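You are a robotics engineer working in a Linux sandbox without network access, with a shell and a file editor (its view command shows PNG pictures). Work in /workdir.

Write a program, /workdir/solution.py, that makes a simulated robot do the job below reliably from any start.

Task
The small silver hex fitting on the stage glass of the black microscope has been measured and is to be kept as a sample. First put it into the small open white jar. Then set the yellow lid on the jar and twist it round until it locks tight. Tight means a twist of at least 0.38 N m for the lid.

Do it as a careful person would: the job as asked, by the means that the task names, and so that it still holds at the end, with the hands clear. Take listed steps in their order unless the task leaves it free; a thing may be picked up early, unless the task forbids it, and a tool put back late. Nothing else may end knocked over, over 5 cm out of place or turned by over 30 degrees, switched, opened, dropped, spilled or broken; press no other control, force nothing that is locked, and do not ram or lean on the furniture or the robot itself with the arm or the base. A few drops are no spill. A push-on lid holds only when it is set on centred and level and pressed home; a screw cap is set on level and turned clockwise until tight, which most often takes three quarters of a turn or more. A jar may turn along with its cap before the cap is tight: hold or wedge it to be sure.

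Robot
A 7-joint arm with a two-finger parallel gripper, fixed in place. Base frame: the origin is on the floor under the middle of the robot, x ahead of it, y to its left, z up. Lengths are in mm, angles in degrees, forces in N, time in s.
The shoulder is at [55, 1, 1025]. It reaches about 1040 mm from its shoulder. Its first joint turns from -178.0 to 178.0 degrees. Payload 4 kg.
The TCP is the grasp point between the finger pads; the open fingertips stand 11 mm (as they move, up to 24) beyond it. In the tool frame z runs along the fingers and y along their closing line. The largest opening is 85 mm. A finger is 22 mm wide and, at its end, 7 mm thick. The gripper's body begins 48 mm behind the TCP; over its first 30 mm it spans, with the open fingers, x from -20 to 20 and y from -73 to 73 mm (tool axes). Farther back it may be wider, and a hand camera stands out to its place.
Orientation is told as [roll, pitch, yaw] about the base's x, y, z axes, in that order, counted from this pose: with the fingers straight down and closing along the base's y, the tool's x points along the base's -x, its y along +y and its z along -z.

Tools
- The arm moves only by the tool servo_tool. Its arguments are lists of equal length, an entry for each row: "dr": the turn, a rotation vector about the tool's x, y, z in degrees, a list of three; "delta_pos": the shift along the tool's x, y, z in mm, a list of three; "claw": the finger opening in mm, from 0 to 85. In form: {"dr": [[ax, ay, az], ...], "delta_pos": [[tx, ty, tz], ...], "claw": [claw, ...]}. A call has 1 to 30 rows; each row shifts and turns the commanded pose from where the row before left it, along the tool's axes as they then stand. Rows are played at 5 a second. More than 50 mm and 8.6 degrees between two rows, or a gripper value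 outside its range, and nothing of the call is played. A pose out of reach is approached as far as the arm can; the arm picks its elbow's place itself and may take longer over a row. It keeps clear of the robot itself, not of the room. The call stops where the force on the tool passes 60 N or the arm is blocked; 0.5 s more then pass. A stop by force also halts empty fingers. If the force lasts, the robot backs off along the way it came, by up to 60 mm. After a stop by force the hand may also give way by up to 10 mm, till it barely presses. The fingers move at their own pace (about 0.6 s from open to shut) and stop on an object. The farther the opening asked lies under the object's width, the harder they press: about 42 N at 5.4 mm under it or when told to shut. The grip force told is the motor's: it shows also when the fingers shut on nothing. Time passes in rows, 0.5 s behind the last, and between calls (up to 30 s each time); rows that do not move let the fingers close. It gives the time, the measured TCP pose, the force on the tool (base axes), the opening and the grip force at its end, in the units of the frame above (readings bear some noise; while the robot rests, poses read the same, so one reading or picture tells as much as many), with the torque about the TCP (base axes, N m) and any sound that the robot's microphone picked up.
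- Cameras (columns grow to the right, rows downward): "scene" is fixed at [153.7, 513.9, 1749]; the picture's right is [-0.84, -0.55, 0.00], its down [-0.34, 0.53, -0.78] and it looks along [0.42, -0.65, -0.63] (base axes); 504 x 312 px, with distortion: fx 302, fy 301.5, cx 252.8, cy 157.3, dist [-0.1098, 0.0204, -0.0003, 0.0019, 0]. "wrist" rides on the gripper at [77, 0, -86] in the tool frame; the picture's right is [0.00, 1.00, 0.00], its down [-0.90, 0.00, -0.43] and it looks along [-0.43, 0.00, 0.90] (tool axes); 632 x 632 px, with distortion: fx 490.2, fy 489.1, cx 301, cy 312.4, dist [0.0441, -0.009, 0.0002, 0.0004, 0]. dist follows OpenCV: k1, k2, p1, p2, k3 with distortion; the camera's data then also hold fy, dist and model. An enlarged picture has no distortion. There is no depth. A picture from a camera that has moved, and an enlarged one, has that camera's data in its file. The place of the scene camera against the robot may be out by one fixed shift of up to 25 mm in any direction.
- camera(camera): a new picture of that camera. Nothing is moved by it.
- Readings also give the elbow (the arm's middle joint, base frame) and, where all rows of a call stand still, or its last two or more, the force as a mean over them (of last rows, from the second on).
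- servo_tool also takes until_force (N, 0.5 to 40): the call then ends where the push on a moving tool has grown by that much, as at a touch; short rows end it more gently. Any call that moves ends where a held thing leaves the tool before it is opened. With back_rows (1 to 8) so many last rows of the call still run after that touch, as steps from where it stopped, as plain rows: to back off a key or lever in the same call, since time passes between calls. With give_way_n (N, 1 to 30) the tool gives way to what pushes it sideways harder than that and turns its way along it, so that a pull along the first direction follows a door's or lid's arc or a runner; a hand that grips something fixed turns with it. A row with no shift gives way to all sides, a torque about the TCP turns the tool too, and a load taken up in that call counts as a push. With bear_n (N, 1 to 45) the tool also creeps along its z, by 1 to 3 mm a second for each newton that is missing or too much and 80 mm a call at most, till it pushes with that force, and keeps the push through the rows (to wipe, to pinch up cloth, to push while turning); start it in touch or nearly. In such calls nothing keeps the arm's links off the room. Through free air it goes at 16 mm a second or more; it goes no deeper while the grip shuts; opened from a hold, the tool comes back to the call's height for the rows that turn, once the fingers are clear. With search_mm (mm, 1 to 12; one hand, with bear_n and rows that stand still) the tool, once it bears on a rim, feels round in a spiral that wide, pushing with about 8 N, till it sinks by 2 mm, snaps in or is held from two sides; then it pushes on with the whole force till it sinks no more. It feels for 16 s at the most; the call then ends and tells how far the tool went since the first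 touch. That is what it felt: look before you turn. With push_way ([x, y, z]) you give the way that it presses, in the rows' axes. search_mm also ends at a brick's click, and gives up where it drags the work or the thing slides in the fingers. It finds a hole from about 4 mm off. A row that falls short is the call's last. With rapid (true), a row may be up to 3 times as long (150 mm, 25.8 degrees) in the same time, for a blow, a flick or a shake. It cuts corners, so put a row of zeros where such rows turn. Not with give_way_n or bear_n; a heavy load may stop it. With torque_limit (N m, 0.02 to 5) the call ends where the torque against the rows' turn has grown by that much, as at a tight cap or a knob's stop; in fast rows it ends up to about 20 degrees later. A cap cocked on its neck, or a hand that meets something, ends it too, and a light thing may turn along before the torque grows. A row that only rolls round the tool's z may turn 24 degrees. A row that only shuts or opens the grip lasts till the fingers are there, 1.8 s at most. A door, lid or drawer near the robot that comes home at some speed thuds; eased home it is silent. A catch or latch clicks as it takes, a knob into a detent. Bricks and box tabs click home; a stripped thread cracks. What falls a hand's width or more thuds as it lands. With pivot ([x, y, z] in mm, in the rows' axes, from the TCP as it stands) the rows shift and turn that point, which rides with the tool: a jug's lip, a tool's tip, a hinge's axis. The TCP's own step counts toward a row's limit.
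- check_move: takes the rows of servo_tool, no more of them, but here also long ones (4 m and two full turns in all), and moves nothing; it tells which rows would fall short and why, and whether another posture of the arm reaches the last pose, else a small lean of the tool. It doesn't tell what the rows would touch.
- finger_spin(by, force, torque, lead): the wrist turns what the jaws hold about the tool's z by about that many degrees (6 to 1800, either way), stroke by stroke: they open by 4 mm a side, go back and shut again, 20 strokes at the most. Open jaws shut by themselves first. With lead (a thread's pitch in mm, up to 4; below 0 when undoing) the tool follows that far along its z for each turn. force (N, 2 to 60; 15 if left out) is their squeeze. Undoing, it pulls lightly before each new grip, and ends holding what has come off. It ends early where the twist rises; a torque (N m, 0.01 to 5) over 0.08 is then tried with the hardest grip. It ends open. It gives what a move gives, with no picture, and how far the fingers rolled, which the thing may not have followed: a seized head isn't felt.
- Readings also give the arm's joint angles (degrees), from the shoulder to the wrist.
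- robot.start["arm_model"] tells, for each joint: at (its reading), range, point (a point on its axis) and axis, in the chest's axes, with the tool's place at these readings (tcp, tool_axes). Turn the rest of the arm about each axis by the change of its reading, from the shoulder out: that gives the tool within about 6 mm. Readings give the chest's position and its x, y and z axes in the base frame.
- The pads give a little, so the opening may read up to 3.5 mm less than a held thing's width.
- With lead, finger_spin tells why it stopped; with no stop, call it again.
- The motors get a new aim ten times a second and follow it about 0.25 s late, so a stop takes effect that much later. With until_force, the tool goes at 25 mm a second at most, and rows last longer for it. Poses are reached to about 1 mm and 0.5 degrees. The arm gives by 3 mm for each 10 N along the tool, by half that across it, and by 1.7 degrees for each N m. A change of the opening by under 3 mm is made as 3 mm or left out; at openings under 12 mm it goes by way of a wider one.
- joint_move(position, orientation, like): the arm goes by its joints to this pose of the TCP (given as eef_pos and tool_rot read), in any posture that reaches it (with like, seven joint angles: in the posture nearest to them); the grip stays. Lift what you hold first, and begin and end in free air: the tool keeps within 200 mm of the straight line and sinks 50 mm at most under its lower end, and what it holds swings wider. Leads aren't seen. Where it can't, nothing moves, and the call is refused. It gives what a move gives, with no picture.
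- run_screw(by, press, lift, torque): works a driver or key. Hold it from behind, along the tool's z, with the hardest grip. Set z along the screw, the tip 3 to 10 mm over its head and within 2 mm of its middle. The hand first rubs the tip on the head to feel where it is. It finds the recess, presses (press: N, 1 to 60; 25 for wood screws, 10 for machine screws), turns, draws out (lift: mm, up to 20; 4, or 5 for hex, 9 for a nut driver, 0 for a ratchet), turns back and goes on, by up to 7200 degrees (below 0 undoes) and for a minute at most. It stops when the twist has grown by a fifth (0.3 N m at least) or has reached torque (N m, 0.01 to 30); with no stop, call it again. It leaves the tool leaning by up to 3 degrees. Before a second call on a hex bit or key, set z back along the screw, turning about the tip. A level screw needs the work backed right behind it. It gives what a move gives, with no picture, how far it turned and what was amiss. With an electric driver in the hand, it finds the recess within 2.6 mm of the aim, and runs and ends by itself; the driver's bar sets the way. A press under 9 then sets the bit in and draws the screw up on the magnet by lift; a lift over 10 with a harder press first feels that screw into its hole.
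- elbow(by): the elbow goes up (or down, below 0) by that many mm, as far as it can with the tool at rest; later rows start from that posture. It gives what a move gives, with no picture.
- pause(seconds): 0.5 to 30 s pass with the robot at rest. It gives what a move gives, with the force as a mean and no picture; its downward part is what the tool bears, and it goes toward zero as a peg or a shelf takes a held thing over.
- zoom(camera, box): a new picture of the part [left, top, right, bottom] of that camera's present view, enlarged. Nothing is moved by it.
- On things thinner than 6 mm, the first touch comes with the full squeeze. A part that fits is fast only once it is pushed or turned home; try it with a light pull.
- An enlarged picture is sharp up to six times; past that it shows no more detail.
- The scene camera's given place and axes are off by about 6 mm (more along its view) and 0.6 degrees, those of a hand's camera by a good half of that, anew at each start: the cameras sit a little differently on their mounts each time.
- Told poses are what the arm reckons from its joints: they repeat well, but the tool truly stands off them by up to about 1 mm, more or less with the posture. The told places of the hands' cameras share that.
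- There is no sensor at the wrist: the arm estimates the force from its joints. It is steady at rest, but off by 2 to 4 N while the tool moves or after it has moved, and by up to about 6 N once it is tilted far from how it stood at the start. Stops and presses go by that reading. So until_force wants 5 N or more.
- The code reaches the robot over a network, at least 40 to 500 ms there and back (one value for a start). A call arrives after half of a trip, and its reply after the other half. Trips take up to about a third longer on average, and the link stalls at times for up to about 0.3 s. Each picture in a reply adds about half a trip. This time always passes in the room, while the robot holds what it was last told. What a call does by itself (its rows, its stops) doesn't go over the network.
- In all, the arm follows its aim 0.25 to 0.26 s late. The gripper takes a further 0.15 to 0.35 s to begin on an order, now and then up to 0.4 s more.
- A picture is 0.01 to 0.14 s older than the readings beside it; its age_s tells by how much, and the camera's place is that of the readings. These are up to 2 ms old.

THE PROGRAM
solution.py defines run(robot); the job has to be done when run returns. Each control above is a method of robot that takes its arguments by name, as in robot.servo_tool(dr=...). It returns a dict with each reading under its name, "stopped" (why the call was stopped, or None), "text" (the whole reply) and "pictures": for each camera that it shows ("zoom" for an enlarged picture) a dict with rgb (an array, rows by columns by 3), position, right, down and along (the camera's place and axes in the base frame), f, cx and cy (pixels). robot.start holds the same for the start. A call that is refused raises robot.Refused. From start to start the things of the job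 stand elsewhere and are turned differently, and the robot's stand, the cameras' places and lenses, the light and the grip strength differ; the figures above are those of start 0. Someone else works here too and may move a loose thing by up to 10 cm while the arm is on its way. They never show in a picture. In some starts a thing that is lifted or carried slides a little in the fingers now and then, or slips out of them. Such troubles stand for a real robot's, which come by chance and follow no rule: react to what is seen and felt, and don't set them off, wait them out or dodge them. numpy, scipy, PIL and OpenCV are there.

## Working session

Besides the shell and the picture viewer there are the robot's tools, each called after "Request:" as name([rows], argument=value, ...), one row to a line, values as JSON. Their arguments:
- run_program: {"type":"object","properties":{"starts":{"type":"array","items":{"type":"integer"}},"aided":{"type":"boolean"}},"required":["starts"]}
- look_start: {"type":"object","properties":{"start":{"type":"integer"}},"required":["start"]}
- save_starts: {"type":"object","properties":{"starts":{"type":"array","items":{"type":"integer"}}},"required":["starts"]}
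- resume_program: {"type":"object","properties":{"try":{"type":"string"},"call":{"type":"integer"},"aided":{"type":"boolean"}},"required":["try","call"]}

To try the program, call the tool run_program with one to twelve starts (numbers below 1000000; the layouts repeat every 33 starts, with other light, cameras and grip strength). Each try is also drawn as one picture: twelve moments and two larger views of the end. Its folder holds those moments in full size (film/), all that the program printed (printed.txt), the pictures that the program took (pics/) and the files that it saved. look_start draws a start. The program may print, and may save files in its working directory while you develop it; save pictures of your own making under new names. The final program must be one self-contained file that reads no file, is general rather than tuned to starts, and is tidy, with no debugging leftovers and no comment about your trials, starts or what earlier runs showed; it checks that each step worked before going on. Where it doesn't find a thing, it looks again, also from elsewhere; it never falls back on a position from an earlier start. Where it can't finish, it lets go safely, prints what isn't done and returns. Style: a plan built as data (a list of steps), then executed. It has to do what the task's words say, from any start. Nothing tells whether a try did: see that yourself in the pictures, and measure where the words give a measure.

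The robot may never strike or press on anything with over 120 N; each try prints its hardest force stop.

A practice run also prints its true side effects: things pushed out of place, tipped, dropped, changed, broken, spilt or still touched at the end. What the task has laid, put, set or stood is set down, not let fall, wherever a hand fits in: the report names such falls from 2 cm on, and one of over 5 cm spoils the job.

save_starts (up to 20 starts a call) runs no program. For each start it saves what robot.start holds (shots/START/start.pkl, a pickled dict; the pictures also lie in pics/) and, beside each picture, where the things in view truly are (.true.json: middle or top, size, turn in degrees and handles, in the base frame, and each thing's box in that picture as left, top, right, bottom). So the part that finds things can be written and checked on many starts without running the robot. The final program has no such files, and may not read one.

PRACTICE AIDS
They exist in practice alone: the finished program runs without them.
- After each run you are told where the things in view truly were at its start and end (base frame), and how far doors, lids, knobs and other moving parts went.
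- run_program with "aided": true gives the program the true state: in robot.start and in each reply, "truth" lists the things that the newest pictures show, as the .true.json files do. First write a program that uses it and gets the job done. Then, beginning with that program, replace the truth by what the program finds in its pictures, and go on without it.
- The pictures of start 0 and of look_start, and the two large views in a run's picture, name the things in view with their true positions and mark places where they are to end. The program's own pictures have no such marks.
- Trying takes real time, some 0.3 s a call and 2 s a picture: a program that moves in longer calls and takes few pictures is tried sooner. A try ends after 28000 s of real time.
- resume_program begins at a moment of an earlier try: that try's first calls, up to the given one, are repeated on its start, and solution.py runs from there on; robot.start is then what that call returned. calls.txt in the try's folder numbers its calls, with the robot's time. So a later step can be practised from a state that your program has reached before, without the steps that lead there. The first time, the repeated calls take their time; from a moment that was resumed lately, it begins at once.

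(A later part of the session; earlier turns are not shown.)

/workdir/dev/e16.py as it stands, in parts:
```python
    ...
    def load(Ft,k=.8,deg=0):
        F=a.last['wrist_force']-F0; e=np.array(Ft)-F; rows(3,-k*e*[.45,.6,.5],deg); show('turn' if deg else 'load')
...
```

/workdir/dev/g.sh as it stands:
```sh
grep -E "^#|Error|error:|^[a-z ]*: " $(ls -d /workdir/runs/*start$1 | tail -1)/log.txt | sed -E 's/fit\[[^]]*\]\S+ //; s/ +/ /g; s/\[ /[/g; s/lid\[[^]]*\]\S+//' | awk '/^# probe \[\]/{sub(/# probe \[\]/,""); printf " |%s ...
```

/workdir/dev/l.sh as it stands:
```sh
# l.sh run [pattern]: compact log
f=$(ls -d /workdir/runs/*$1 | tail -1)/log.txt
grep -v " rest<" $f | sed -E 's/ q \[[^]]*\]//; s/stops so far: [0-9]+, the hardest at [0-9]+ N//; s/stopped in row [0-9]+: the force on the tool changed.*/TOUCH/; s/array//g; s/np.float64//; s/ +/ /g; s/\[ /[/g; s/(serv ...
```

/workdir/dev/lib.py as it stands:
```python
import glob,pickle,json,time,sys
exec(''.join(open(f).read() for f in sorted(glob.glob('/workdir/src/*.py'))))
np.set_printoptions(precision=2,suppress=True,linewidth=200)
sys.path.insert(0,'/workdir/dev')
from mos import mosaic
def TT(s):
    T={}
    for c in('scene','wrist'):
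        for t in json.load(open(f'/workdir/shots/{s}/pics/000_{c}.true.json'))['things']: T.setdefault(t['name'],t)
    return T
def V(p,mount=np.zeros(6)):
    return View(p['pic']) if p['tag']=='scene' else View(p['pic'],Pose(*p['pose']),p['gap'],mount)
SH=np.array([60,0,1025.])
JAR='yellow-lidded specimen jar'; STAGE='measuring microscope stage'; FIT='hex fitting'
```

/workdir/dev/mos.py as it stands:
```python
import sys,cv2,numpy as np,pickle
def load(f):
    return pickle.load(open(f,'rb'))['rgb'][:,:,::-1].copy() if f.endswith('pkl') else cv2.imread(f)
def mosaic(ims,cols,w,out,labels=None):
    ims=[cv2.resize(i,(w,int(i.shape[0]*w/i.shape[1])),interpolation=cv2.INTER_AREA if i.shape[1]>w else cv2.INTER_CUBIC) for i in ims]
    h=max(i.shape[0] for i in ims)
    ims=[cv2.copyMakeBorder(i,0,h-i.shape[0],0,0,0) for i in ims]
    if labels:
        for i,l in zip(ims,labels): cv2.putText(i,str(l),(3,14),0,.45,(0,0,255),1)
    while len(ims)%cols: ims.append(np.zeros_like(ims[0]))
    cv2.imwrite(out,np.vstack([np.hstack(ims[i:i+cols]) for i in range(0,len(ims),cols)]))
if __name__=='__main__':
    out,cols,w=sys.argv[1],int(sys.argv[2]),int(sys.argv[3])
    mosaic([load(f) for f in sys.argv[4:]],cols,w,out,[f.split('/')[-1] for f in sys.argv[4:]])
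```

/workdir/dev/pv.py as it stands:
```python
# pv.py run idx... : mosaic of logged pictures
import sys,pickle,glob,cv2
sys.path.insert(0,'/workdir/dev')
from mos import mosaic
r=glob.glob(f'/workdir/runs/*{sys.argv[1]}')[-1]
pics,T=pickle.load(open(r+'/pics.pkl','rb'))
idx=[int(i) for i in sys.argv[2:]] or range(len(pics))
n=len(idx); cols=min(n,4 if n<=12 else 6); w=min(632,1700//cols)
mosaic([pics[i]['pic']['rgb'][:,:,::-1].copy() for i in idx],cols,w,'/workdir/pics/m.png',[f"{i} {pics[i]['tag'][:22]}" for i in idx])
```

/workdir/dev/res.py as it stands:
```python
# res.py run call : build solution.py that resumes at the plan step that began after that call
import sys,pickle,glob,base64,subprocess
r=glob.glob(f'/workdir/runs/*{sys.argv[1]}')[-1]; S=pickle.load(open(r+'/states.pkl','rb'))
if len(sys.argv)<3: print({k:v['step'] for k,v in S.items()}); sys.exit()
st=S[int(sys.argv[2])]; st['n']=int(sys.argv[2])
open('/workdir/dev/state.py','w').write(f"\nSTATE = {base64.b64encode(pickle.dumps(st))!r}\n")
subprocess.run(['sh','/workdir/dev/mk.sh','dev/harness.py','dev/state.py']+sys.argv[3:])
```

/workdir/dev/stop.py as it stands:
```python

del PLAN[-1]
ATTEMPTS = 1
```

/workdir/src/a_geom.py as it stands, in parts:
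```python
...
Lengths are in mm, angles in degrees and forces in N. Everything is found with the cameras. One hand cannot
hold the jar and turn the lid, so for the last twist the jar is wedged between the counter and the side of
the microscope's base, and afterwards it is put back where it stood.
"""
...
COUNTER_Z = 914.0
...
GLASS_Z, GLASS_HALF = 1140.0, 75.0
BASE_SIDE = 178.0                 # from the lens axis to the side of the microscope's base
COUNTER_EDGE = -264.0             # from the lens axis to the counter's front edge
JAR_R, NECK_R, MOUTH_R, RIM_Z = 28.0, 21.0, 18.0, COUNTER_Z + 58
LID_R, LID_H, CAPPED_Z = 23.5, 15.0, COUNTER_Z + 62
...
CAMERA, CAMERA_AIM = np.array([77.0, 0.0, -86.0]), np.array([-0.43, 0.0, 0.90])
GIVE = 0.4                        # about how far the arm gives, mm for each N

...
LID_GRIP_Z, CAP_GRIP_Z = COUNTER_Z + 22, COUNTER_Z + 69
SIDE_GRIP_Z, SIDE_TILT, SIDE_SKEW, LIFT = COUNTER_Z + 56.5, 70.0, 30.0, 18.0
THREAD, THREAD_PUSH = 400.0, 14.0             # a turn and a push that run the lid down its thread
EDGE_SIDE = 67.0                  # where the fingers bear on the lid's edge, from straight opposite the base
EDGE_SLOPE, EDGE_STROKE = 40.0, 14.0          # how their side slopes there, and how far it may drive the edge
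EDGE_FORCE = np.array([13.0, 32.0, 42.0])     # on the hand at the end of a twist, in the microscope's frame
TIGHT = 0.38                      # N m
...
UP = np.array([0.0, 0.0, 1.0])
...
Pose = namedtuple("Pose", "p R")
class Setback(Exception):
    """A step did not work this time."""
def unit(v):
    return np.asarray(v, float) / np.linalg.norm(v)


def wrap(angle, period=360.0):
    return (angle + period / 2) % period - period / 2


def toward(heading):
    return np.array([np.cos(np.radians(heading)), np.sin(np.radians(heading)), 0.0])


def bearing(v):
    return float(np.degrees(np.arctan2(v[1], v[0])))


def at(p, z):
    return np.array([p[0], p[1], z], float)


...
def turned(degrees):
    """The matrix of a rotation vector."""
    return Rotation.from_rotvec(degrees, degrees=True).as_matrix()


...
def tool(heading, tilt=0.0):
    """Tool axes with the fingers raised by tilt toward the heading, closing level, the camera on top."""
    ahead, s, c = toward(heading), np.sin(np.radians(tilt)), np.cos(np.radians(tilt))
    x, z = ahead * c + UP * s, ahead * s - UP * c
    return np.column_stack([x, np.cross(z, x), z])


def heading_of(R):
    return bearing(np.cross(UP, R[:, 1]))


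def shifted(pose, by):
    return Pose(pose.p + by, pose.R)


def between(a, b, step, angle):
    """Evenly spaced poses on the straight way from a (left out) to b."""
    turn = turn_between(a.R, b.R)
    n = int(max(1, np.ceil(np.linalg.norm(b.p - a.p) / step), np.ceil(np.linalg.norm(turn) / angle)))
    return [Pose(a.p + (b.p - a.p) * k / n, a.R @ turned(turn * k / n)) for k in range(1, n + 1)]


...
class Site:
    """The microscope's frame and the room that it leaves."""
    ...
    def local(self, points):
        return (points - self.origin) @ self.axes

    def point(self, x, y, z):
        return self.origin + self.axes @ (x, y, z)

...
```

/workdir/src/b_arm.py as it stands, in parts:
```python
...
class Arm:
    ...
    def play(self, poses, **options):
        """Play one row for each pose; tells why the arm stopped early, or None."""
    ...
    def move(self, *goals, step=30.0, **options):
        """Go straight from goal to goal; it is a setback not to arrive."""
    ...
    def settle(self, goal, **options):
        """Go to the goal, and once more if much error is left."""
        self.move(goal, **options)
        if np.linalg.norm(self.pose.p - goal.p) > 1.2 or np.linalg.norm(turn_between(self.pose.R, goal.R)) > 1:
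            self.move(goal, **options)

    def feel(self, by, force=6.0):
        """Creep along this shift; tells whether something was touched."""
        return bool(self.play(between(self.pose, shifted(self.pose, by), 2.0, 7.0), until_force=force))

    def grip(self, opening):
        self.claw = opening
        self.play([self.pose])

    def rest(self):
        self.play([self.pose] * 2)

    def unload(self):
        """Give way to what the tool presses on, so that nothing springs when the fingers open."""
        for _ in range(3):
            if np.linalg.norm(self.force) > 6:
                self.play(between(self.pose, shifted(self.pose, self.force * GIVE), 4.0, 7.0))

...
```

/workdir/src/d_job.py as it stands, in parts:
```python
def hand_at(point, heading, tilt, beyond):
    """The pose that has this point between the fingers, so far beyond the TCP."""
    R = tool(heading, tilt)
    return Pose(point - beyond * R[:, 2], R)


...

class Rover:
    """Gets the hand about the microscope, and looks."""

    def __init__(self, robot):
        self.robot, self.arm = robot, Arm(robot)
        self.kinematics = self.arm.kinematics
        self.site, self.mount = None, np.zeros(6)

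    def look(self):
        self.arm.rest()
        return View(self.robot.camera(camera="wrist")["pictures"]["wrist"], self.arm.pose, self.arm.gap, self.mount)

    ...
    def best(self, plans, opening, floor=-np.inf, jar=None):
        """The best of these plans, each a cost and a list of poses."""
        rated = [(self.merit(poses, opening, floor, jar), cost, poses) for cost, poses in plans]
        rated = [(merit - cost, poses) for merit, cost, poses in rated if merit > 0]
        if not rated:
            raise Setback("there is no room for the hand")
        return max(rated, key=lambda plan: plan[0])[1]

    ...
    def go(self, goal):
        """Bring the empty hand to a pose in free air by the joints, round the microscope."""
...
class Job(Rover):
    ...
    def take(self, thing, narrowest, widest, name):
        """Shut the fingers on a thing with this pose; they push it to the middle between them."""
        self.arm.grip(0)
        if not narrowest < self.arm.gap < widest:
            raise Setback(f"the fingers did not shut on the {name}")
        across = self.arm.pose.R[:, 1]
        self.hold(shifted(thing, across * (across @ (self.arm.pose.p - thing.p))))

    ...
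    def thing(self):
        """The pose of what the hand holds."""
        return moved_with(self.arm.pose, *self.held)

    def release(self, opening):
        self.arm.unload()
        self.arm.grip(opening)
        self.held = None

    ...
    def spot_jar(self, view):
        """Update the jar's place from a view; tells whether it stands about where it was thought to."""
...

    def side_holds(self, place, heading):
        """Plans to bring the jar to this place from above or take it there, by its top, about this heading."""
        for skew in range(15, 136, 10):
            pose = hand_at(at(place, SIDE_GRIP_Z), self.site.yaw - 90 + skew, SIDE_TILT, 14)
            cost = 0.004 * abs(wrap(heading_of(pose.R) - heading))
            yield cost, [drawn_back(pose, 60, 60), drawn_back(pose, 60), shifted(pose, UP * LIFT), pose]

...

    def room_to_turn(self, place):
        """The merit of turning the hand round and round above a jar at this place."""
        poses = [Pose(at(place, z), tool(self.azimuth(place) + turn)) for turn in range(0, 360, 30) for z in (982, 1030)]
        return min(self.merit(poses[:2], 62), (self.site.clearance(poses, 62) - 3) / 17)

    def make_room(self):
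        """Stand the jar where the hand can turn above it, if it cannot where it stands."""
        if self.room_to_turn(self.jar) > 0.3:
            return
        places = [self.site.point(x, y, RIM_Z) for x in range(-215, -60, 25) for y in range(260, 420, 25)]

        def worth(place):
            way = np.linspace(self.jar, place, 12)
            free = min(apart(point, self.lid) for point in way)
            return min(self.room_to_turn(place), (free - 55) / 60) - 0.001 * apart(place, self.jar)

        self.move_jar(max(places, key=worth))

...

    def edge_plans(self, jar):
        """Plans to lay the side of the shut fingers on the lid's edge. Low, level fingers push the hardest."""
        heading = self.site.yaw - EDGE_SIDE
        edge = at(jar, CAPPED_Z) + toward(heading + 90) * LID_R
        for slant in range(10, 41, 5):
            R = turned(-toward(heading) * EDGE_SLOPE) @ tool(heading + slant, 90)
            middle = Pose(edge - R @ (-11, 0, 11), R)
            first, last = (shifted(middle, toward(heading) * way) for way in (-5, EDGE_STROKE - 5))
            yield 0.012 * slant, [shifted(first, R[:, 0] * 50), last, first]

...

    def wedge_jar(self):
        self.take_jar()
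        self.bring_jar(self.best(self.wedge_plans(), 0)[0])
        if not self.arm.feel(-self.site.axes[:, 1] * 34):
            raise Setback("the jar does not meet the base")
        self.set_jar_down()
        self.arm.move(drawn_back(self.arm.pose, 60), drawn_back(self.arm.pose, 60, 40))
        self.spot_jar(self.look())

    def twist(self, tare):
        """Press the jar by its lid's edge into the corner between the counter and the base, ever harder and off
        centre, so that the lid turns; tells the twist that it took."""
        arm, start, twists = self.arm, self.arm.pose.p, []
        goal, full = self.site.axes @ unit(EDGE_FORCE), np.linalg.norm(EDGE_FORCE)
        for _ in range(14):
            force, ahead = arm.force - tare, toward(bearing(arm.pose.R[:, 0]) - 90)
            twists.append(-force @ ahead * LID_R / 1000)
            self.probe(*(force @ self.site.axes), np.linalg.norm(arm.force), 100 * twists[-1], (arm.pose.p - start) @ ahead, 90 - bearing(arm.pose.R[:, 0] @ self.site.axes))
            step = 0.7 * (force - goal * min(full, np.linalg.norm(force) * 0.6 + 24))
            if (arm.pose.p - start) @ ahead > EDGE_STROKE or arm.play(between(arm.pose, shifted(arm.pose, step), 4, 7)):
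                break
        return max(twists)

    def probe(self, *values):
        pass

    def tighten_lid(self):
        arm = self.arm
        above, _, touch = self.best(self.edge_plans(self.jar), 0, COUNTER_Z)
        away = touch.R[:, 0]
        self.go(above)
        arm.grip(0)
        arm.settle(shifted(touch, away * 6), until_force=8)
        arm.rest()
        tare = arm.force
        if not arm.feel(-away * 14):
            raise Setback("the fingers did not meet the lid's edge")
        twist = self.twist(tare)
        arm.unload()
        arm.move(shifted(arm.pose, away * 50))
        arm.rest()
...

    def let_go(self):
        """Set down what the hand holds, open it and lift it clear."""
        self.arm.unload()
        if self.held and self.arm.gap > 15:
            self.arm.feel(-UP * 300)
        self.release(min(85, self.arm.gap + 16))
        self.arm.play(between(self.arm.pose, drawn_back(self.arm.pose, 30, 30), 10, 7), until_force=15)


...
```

```bash
cd /workdir && python - <<'EOF'
s=open('src/a_geom.py').read()
s=s.replace("BASE_SIDE = 178.0                 # from the lens axis to the side of the microscope's base\n","BASE_FRONT = -140.0               # from the lens axis to the front of the microscope's base\n")
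a=s.index("SIDE_GRIP_Z, SIDE_TILT"); b=s.index("THREAD, THREAD_PUSH")
s=s[:a]+'''JAR_GRIP_Z, LIFT = COUNTER_Z + 56.5, 18.0
STEEP, FLAT = 30.0, 70.0          # the hand's tilts for carrying the jar: before the base, and under the stage
WEDGE_Y, LANE_X, LANE_Y = 42.0, -206.0, 420.0       # between the dial and the feed screw, and the free way there
'''+s[b:]
s=s.replace("EDGE_SIDE = 67.0 ","EDGE_SIDE = 64.0 ")
s=s.replace("# how their side slopes there, and how far it may drive the edge","# how their tips slope there, and how far they may drive the edge")
s=s.replace("EDGE_FORCE = np.array([13.0, 32.0, 42.0]) ","EDGE_FORCE = np.array([-33.0, 14.0, 40.0])")
s=s.replace("the side of\nthe microscope's base","the front of\nthe microscope's base")
s=s.replace("GIVE = 0.4 ","FINGERTIP = 23.6                  # beyond the TCP when the fingers are shut\nGIVE = 0.4 ")
open('src/a_geom.py','w').write(s)

s=open('src/d_job.py').read()
a=s.index("    def side_holds(self, place, heading):"); b=s.index("    def room_to_turn(self, place):")
s=s[:a]+'''    def jar_hold(self, place, heading, tilt):
        """The poses to take the jar by its top at this place, or to bring it there, from about this heading."""
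        plans = []
        for turn in range(-180, 180, 5):
            pose = hand_at(at(place, JAR_GRIP_Z), self.site.yaw + turn, tilt, 14)
            cost = 0.004 * abs(wrap(self.site.yaw + turn - heading))
            plans.append((cost, [withdrawn(pose, 60, 50), withdrawn(pose, 60), shifted(pose, UP * LIFT), pose]))
        return self.best(plans, 60)

    def take_jar(self, heading, tilt):
        self.arm.grip(60)
        for _ in range(4):
            above, behind, _, grasp = self.jar_hold(self.jar, heading, tilt)
            self.go(above)
            if not self.spot_jar(self.look()):
                continue
            self.arm.move(behind, until_force=10)
            if self.spot_jar(self.look()):
                break
            self.arm.move(above)
        else:
            raise Setback("the jar does not stay in its place")
        if self.jar_home is None:
            self.jar_home = self.jar
        self.arm.settle(hand_at(at(self.jar, JAR_GRIP_Z), heading_of(grasp.R), tilt, 14), until_force=10)
        self.take(Pose(at(self.jar, JAR_GRIP_Z), np.eye(3)), 38, 50, "jar")

    def bring_jar(self, place, tilt):
        """Carry the jar low over the counter, round the base and the cases, until it hangs just above this place."""
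        start, end = self.site.local(self.jar), self.site.local(place)
        way = [(start[0], min(start[1], LANE_Y)), (end[0], min(end[1], LANE_Y))]
        if min(start[1], end[1]) < 200:
            way[1:1] = [(LANE_X, y) for _, y in way]
        spots = [self.site.point(x, y, RIM_Z) for x, y in way] + [place]
        poses = [shifted(self.arm.pose, UP * LIFT)]
        for spot in spots:
            poses.append(self.jar_hold(spot, heading_of(poses[-1].R), tilt)[2])
        self.arm.move(*poses, shifted(poses[-1], UP * (4 - LIFT)), step=20)

    def set_jar_down(self):
        if not self.arm.feel(-UP * 14):
            raise Setback("the jar did not come to stand")
        self.jar = at(self.thing.p, RIM_Z)
        self.release(60)
        self.arm.move(withdrawn(self.arm.pose, 60))
        if not self.spot_jar(self.look()):
            raise Setback("the jar does not stand where it was set")
        self.arm.move(shifted(self.arm.pose, UP * 50))

    def move_jar(self, place, heading, tilt):
        self.take_jar(heading, tilt)
        self.bring_jar(place, tilt)
        self.set_jar_down()

'''+s[b:]
s=s.replace("self.move_jar(max(places, key=worth))","self.move_jar(max(places, key=worth), self.site.yaw - 60, FLAT)")
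s=s.replace('''class Rover:''','''def withdrawn(pose, back, up=0.0):
    return shifted(pose, UP * up - pose.R[:, 2] * back)


class Rover:''')
a=s.index("    def edge_plans(self, jar):"); b=s.index("    def let_go(self):")
s=s[:a]+'''    def wedge_jar(self):
        """Stand the jar against the front of the microscope's base."""
        self.take_jar(self.site.yaw, STEEP)
        self.bring_jar(self.site.point(BASE_FRONT - JAR_R - 12, WEDGE_Y, RIM_Z), STEEP)
        if not self.arm.feel(self.site.axes[:, 0] * 24):
            raise Setback("the jar does not meet the base")
        self.set_jar_down()

    def edge_plans(self):
        """Plans to set the tips of the shut fingers on the lid's edge, where a push toward the base turns it."""
        heading = self.site.yaw - EDGE_SIDE
        edge = at(self.jar, CAPPED_Z) - toward(heading) * LID_R
        for roll in range(0, 61, 10):
            R = tool(heading, EDGE_SLOPE) @ turned(UP * roll)
            middle = Pose(edge - R[:, 2] * FINGERTIP, R)
            first, last = (shifted(middle, toward(heading + 90) * way) for way in (-5, EDGE_STROKE - 5))
            yield 0.01 * abs(roll - 40), [withdrawn(first, 60), last, first]

    def twist(self, tare):
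        """Press the jar by its lid's edge into the corner between the counter and the base, ever harder and off
        centre, so that the lid turns; tells the twist that it took."""
        arm, start, twists = self.arm, self.arm.pose.p, []
        goal = self.site.axes @ unit(EDGE_FORCE)
        full = np.linalg.norm(EDGE_FORCE) - max(0, tare @ goal)
        for _ in range(12):
            force, ahead = arm.force - tare, toward(bearing(arm.pose.R[:, 2]) + 90)
            twists.append(-force @ ahead * LID_R / 1000)
            self.probe(*(force @ self.site.axes), np.linalg.norm(arm.force), 100 * twists[-1], (arm.pose.p - start) @ ahead, -bearing(arm.pose.R[:, 2] @ self.site.axes))
            step = GIVE * (force - goal * min(full, np.linalg.norm(force) * 0.7 + 22))
            if (arm.pose.p - start) @ ahead > EDGE_STROKE or arm.play(between(arm.pose, shifted(arm.pose, step), 4, 7)):
                break
        return max(twists)

    def probe(self, *values):
        pass

    def tighten_lid(self):
        arm = self.arm
        above, _, touch = self.best(self.edge_plans(), 0)
        self.go(above)
        self.spot_jar(self.look())
        above, _, touch = self.best(self.edge_plans(), 0)
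        arm.grip(0)
        arm.settle(shifted(touch, UP * 7), until_force=8)
        arm.rest()
        tare = arm.force
        if not arm.feel(-UP * 14):
            raise Setback("the fingers did not meet the lid's edge")
        twist = self.twist(tare)
        arm.unload()
        arm.move(withdrawn(arm.pose, 60))
        arm.grip(60)
        self.probe(*((arm.force - tare) @ self.site.axes), twist * 100)
        self.spot_jar(self.look())

    def put_jar_back(self):
        self.move_jar(self.jar_home, self.site.yaw, STEEP)

'''+s[b:]
open('src/d_job.py','w').write(s)
EOF
python dev/res.py 045_start4 104 dev/stop.py
```

```text
(no output)
```

Request:
resume_program(try="runs/045_start4", call=104, aided=true)

```text
start 4: the program ran to its end; ended at 300 s after 57 calls; force stops 0; side effects: specimen jar yellow was pushed out of place; picture: runs/064_start4/film.png
truly, at the start (base frame, mm): hex fitting middle [743.0, -209.0, 1155.0], turned -68.0 degrees; yellow-lidded specimen jar middle [738.0, 131.0, 943.0], turned -35.0 degrees; measuring microscope lamp dial middle [591.0, -140.0, 978.0], turned to 180.0 degrees (shut 0.0, open 180.0); lid middle [550.0, 256.0, 921.0], turned -90.0 degrees
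truly, at the end (base frame, mm): yellow-lidded specimen jar middle [574.0, -218.0, 943.0], turned -119.0 degrees; measuring microscope lamp dial middle [591.0, -140.0, 978.0], turned to 180.0 degrees (shut 0.0, open 180.0); lid middle [574.0, -218.0, 968.0], turned -161.0 degrees; measuring microscope front feed screw middle [574.0, -313.0, 1062.0], turned to 0.0 degrees (shut -3600.0, open 3600.0); measuring microscope cross slide middle [739.0, -250.0, 1062.0], slid to 0.0 (shut -20.0, open 20.0); measuring microscope stage middle [740.0, -251.0, 1114.0], slid to 0.0 (shut -20.0, open 20.0); fourth counter unit shallow drawer middle [680.0, -360.0, 765.0], slid to 0.0 (shut 0.0, open 394.0); third counter unit shallow drawer middle [680.0, 105.0, 766.0], slid to 0.0 (shut 0.0, open 394.0); measuring microscope side feed screw middle [743.0, -516.0, 1124.0], turned to 0.0 degrees (shut -3600.0, open 3600.0)
truly, parts that move: measuring microscope lamp dial turns from 0 (shut) to 180 (open) degrees: 180 at the start, 180 to 180 on the way, 180 at the end; third counter unit shallow drawer slides from 0 (shut) to 394 (open) mm: 0 at the start, 0 to 0 on the way, 0 at the end; measuring microscope cross slide slides from -20 (shut) to 20 (open) mm: 0 at the start, 0 to 0 on the way, 0 at the end; measuring microscope stage slides from -20 (shut) to 20 (open) mm: 0 at the start, 0 to 0 on the way, 0 at the end; measuring microscope front feed screw turns from -3600 (shut) to 3600 (open) degrees: 0 at the start, 0 to 0 on the way, 0 at the end; fourth counter unit shallow drawer slides from 0 (shut) to 394 (open) mm: 0 at the start, 0 to 0 on the way, 0 at the end; measuring microscope side feed screw turns from -3600 (shut) to 3600 (open) degrees: 0 at the start, 0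 to 0 on the way, 0 at the end; measuring microscope head slides from 0 (shut) to 40 (open) mm: 10 at the start, 10 to 10 on the way, 10 at the end
```

```bash
cd /workdir && sh dev/g.sh 4 220; sh dev/l.sh start4 "." 200 | grep -v "twist<\|^#"
```

```text
# probe [-1.4 -0.2 1. 1.7 3.2 0. 63.8] jar[574, -209, 943]y-100t0  REL -27
# probe [-8.8 2.7 11.2 13.4 16. 1.9 64.6] jar[575, -210, 943]y-101t1  REL -28
# probe [-17.5 7.4 19.1 25.8 29.9 3.9 64.8] jar[575, -210, 943]y-103t2  REL -29
# probe [-22.4 11.4 27.7 36.4 36.4 5.2 64.9] jar[575, -211, 943]y-104t2  REL -32
# probe [-27.3 13.7 33.1 44. 44.7 6.6 65.1] jar[575, -212, 943]y-105t2  REL -34
# probe [-28.9 13.6 35.8 46.9 48.6 7.6 65.5] jar[575, -213, 943]y-106t2  REL -35
# probe [-31. 14.9 40.5 52.1 52.1 8.7 65.7] jar[575, -214, 943]y-106t2  REL -38
# probe [-30.1 13.9 40.3 51.1 51.1 8.6 65.7] jar[575, -215, 943]y-107t2  REL -38
# probe [-31.6 14. 39.1 51. 54.5 9.8 66. ] jar[575, -216, 943]y-108t2  REL -40
# probe [-30.3 13.4 38.7 49.8 52.3 10. 65.9] jar[575, -216, 943]y-109t2  REL -40
# probe [-30.9 13.8 40.2 51.4 53. 11.2 65.8] jar[575, -217, 943]y-110t2  REL -42
# probe [-28.9 13.6 39.4 49.6 48.8 13.4 65.7] jar[575, -217, 943]y-113t3  REL -42
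# probe [0.3 -1.6 -0.9 54.5] jar[574, -218, 943]y-119t0  REL -42
start jar[589, 83, 943]y-110t0 lid[589, 83, 968]y-137t0 REL -27
STEP wedge the jar call 104
105 t219 grip<take_jar<wedge_jar [589.7 84.2 1051.4] h-126.3 t0.3 r-0.2 F [-1.4 0.1 -0.2] Tz 0.08 g 59.3 0.2 
106 t224 swing<go<take_jar [556.2 94.4 1084.5] h-20.0 t29.9 r-0.2 F [0.6 -0.1 -0.5] Tz 0.02 g 59.3 0.1 
108 PIC 0 take_jar<wedge_jar<action jar[589, 83, 943]y-110t0 lid[589, 83, 968]y-137t0 REL -27
 find_lid [589.2 83.1 968.5] [0.8, 0.68] 0.0s
109 t228 move<take_jar<wedge_jar [556.7 94.4 1033.9] h-20.1 t30.2 r0.1 F [1.3 1.8 -0.5] Tz 0.1 g 59.3 0.0 
111 PIC 1 take_jar<wedge_jar<action jar[589, 83, 943]y-110t0 lid[589, 83, 968]y-137t0 REL -27
 find_lid [589.1 83.4 968.5] [0.8, 0.68] 0.0s
112 t233 move<settle<take_jar [582.5 85.8 982.8] h-20.1 t29.8 r-0.1 F [0.8 0.3 0.1] Tz -0.01 g 59.3 0.1 
113 t235 grip<take<take_jar [582.5 85.8 983.3] h-20.1 t29.8 r0.0 F [1. 0.3 -0.2] Tz -0.03 g 47.1 21.1 
114 t242 move<bring_jar<wedge_jar [552. -208.4 987.1] h-10.0 t29.9 r0.3 F [1.2 0.2 -1.2] Tz 0.22 g 47.1 20.3 
115 t246 feel<wedge_jar<action [568.7 -209.2 986.5] h-10.2 t29.4 r0.3 F [-1. -0.2 -2.6] Tz 0.12 g 47.1 21.0 TOUCH
116 t247 feel<set_jar_down<wedge_jar [568.5 -207.7 984.2] h-9.7 t30.1 r0.2 F [-0.9 0.2 -0.8] Tz 0.13 g 47.1 20.8 TOUCH
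117 t249 grip<release<set_jar_down [568.5 -207.7 984.3] h-9.7 t30.1 r0.2 F [0. -0.2 -0.6] Tz 0.11 g 60.4 0.0 
118 t250 move<set_jar_down<wedge_jar [539.5 -203.7 1036.2] h-9.7 t30.1 r0.2 F [1.9 -0.4 -2.2] Tz 0.07 g 60.4 0.0 
120 PIC 2 set_jar_down<wedge_jar<action jar[574, -209, 943]y-100t0 lid[574, -209, 968]y-127t0 REL -27
 find_lid [572.8 -208.8 968.5] [0.79, 0.63] 0.0s
121 t253 move<set_jar_down<wedge_jar [538.9 -203.5 1085.9] h-9.7 t30.0 r0.2 F [2.1 -0.1 -1.5] Tz 0.03 g 60.4 0.0 
STEP twist the lid tight call 121
122 t261 swing<go<tighten_lid [509.1 -127.9 1220.2] h-96.6 t39.9 r-23.7 F [2.1 0.1 -1. ] Tz -0.22 g 60.4 0.0 
123 t263 swing<go<tighten_lid [534.2 -141.8 1040. ] h-96.7 t40.1 r-23.8 F [1.5 0.2 0.7] Tz -0.04 g 60.4 0.1 
125 PIC 3 tighten_lid<action jar[574, -209, 943]y-100t0 lid[574, -209, 968]y-127t0 REL -27
 find_lid [572.3 -207.2 968.5] [0.8, 0.51] 0.0s
126 t267 grip<tighten_lid<action [534.6 -142. 1040.5] h-96.7 t40.1 r-23.8 F [1.5 0.2 0.5] Tz -0.05 g 0.0 16.9 
127 t270 move<settle<tighten_lid [549.9 -174.5 1000.3] h-96.7 t40.1 r-23.8 F [1.6 1.4 -0.3] Tz -0.05 g 0.0 17.3 
128 t271 move<settle<tighten_lid [551.1 -174.2 1001.6] h-97.0 t39.6 r-23.5 F [2.3 1.6 -0.4] Tz -0.27 g 0.0 16.9 
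130 t274 feel<tighten_lid<action [551.3 -174.1 991.1] h-96.9 t39.9 r-23.8 F [0.8 1.4 0.6] Tz -0.09 g 0.0 16.5 TOUCH
155 t294 unload<tighten_lid<action [568.9 -173.4 988.8] h-96.6 t40.4 r-23.9 F [2.3 2. 10.7] Tz -0.34 g 0.0 17.3 
156 t296 unload<tighten_lid<action [569. -173.8 989.2] h-96.7 t40.1 r-23.6 F [1. 0.7 5.5] Tz -0.19 g 0.0 17.5 
157 t297 move<tighten_lid<action [551.2 -139.1 1032.8] h-96.8 t39.8 r-23.4 F [2.4 0. -1.6] Tz -0.21 g 0.0 17.0 
158 t298 grip<tighten_lid<action [551.5 -139.4 1032.6] h-96.9 t39.7 r-23.3 F [2.4 -0.2 -1.4] Tz -0.22 g 60.0 0.1 
161 PIC 4 tighten_lid<action jar[574, -218, 943]y-119t0 lid[574, -218, 968]y-161t0 REL -42
 find_lid [572.1 -215.7 968.5] [0.8, 0.55] 0.0s
The fitting is in the jar and the lid is tight.
```

```bash
cd /workdir && sh dev/l.sh 045_start4 "PIC|STEP" 120 | head -40; for r in 044_start4 032_start5; do echo $r; sh dev/l.sh $r . 200 | grep -B2 -A12 "left the tool" | head -24; done; python - <<'EOF'
exec(open('/workdir/dev/lib.py').read())
S=pickle.load(open('/workdir/dev/sites2.pkl','rb'))
for s,(o,yaw) in S.items():
    site=Site(o,yaw); T=TT(s)
    print(s,[site.local(np.array(T[n]['centre']))[:2].round().astype(int).tolist() if n in T else None for n in (JAR,'lid',FIT)],end=' | ')
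EOF
```

```text
STEP find the microscope call 0
4 PIC 0 find_microscope<action fit[743, -209, 1155]y-68t0 jar[738, 131, 943]y-35t0
7 PIC 1 find_microscope<action fit[743, -209, 1155]y-68t0 jar[738, 131, 943]y-35t0
STEP find the jar and the lid call 7
10 PIC 2 survey_counter<action fit[743, -209, 1155]y-68t0 jar[738, 131, 943]y-35t0 lid[550, 256, 921]y-90t0
13 PIC 3 survey_counter<action fit[743, -209, 1155]y-68t0 jar[738, 131, 943]y-35t0 lid[550, 256, 921]y-90t0
16 PIC 4 survey_counter<action fit[743, -209, 1155]y-68t0 jar[738, 131, 943]y-35t0 lid[550, 256, 921]y-90t0
19 PIC 5 survey_counter<action fit[743, -209, 1155]y-68t0 jar[738, 131, 943]y-35t0 lid[550, 256, 921]y-90t0
22 PIC 6 survey_counter<action fit[743, -209, 1155]y-68t0 jar[738, 131, 943]y-35t0 lid[550, 256, 921]y-90t0
STEP make room round the jar call 22
26 PIC 7 take_jar<move_jar<make_room<action fit[743, -209, 1155]y-68t0 jar[738, 131, 943]y-35t0 lid[550, 256, 921]y-90t0
29 PIC 8 take_jar<move_jar<make_room<action fit[743, -209, 1155]y-68t0 jar[738, 131, 943]y-35t0 lid[550, 256, 921]y-90t0
37 PIC 9 move_jar<make_room<action fit[743, -209, 1155]y-68t0 jar[627, 106, 943]y-35t0 lid[550, 256, 921]y-90t0
STEP put the fitting into the jar call 37
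41 PIC 10 views<find_fitting<take_fitting<bottle_fitting<action fit[743, -209, 1155]y-68t0 jar[627, 106, 943]y-35t0
45 PIC 11 take_fitting<bottle_fitting<action fit[743, -209, 1155]y-68t0 jar[627, 106, 943]y-35t0
49 PIC 12 take_fitting<bottle_fitting<action fit[743, -209, 1155]y-68t0 jar[627, 106, 943]y-35t0
52 PIC 13 take_fitting<bottle_fitting<action fit[743, -209, 1167]y-68t0 jar[627, 106, 943]y-35t0
56 PIC 14 bottle_fitting<action fit[572, 177, 1007]y-53t0 jar[627, 106, 943]y-35t0 lid[550, 256, 921]y-90t0
59 PIC 15 bottle_fitting<action fit[627, 107, 998]y-53t0 jar[627, 106, 943]y-35t0 lid[550, 256, 921]y-90t0
65 PIC 16 bottle_fitting<action fit[628, 115, 933]y-89t0 jar[626, 110, 943]y-36t0 lid[550, 256, 921]y-90t0
70 PIC 17 bottle_fitting<action fit[586, 80, 933]y-5t0 jar[586, 79, 943]y47t0 lid[550, 256, 921]y-90t0
STEP set the lid on the jar call 70
73 PIC 18 take_lid<set_lid_on<action fit[586, 80, 933]y-5t0 jar[586, 79, 943]y47t0 lid[550, 256, 921]y-90t0
81 PIC 19 set_lid_on<action fit[586, 80, 933]y-5t0 jar[586, 79, 943]y47t0 lid[544, 62, 1016]y-95t0 REL -142
84 PIC 20 set_lid_on<action fit[586, 80, 933]y-5t0 jar[586, 79, 943]y47t0 lid[586, 79, 994]y-97t1 REL -144
STEP run the lid down its thread call 87
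STEP wedge the jar call 104
108 PIC 21 take_jar<wedge_jar<action fit[590, 81, 933]y-162t0 jar[589, 83, 943]y-110t0 lid[589, 83, 968]y-137t0 REL -27
111 PIC 22 take_jar<wedge_jar<action fit[590, 81, 933]y-162t0 jar[589, 83, 943]y-110t0 lid[589, 83, 968]y-137t0 REL -27
120 PIC 23 wedge_jar<action fit[661, -45, 933]y-158t0 jar[660, -43, 943]y-106t0 lid[660, -43, 968]y-133t0 REL -27
STEP twist the lid tight call 120
044_start4
30 t71 move<settle<take_jar [729.1 142.5 975.4] h-55.1 t69.7 r-0.1 F [2.1 0.9 -1.6] Tz -0.31 g 66.1 0.0 
31 t73 grip<take<take_jar [728.5 142.7 975. ] h-55.1 t70.1 r-0.2 F [1.3 -0.5 -0.7] Tz -0.15 g 40.7 20.3 
32 t75 move<bring_jar<move_jar [640.5 122.3 994.3] h-54.7 t69.8 r0.2 F [3. -1.7 -1.4] Tz -0.16 g 30.0 0.0 stopped in row 7: the held thing left the tool; the commanded pose is now the measured one
make room round the jar: the arm did not get there (stopped in row 7: the held thing left the tool; the commanded pose is now the measured one)
33 t82 feel<let_go [640.8 122.8 934.2] h-54.7 t69.6 r0.1 F [2.8 0.6 1.5] Tz -0.27 g 0.0 16.7 
34 t84 feel<let_go [640.7 123. 933.7] h-54.5 t69.3 r-0.1 F [2.4 0.1 0.3] Tz -0.2 g 0.0 16.6 TOUCH
35 t85 grip<release<let_go [640.8 122.9 934.1] h-54.5 t69.5 r-0.1 F [3. 0. 0.6] Tz -0.35 g 16.0 0.1 
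36 t88 let_go [622.8 147.3 963.3] h-54.5 t69.8 r-0.1 F [4.4 -2. -2.2] Tz -0.42 g 16.0 0.0 
Not done: make room round the jar; put the fitting into the jar; set the lid on the jar; run the lid down its thread; wedge the jar; twist the lid tight
032_start5
121 t214 move<settle<take_jar [621.3 97.5 975.1] h-64.9 t70.0 r0.1 F [-2.8 4. -1.1] Tz 0.34 g 66.1 0.1 
122 t215 grip<take<take_jar [621.4 97.2 975.3] h-64.9 t70.1 r0.1 F [-2.9 4.1 -0.7] Tz 0.36 g 47.1 22.7 
123 t218 move<bring_jar<wedge_jar [652.8 -15. 993.8] h-59.4 t70.2 r-1.3 F [-5.5 5.2 4.5] Tz 0.37 g 0.0 3.7 stopped in row 10: the held thing left the tool; the commanded pose is now the measured one
wedge the jar: the arm did not get there (stopped in row 10: the held thing left the tool; the commanded pose is now the measured one)
124 t219 unload<let_go [650. -12.7 993.2] h-59.5 t70.1 r-1.1 F [-3.6 4.9 -0.9] Tz 0.19 g 0.0 13.2 
125 t220 unload<let_go [649. -10.2 993.5] h-59.5 t70.1 r-1.1 F [-2.7 3.1 -0.7] Tz 0.15 g 0.0 12.2 
126 t221 grip<release<let_go [649.1 -10.2 993.3] h-59.5 t70.1 r-1.1 F [-3.5 4.3 -1.7] Tz 0.21 g 16.0 0.0 
127 t224 let_go [633.1 16. 1023.3] h-59.5 t70.1 r-1.1 F [-4.4 2.5 -0.7] Tz 0.3 g 16.0 0.0 
Not done: wedge the jar; twist the lid tight; put the jar back
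0 [[-211, 345], [-140, 421], [-22, -34]] | 1 [[-178, 218], None, [11, 41]] | 3 [[-114, 329], [-222, 422], [40, -42]] | 4 [[-2, 382], [-190, 507], [3, 42]] | 5 [[29, 285], [-190, 507], [-34, 49]] | 6 [[-55, 490], None, [-9, -7]] | 7 [[-181, 418], [-95, 421], [49, -12]] | 8 [[1, 463], [-190, 464], [20, 3]] | 9 [[-169, 340], [-190, 523], [-57, -51]] | 10 [[-30, 320], [-124, 421], [-4, -17]] | 11 [[-9, 490], [-190, 519], [-45, 55]] | 12 [[-186, 227], None, [15, -32]] | 13 [[-209, 476], [-113, 421], [-47, 56]] | 14 [[6, 268], [-190, 463], [-1, 29]] | 15 [[-73, 296], [-138, 421], [-12, 49]] | 16 [[24, 215], [-153, 421], [36, 22]] | 17 [[-70, 373], [-245, 422], [33, -8]] | 18 [[-50, 369], [-190, 484], [22, -15]] | 19 [[-88, 214], [-238, 427], [37, 2]] | 20 [[-27, 235], [-190, 491], [-33, 42]] | 21 [[-61, 314], [-145, 421], [48, -8]] | 22 [[82, 240], None, [-38, -53]] | 23 [[-235, 204], [-190, 390], [-4, 60]] | 24 [[-112, 320], [-138, 421], [36, 54]] | 25 [[-106, 228], [-171, 444], [59, -4]] | 26 [[-184, 201], [-219, 421], [34, 33]] | 27 [[-72, 380], [-148, 421], [-26, -52]] | 28 [[-109, 335], [-167, 421], [-37, 54]] | 29 [[28, 251], [-190, 381], [31, -14]] | 30 [[-154, 219], [-130, 421], [14, -7]] | 31 [[-171, 428], None, [-20, 35]] | 32 [[-215, 605], [-190, 485], [-48, 23]] | 
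```

```bash
cd /workdir && python dev/pv.py 045_start4 15 16 17 19; tail -3 runs/044_start4/printed.txt; ls runs/044_start4 runs/032_start5
```

```text
runs/032_start5:
calls.txt
film
film.png
log.txt
pics
pics.pkl
printed.txt
solution.py
states.pkl

runs/044_start4:
calls.txt
film
film.png
log.txt
pics
pics.pkl
printed.txt
solution.py
states.pkl
```

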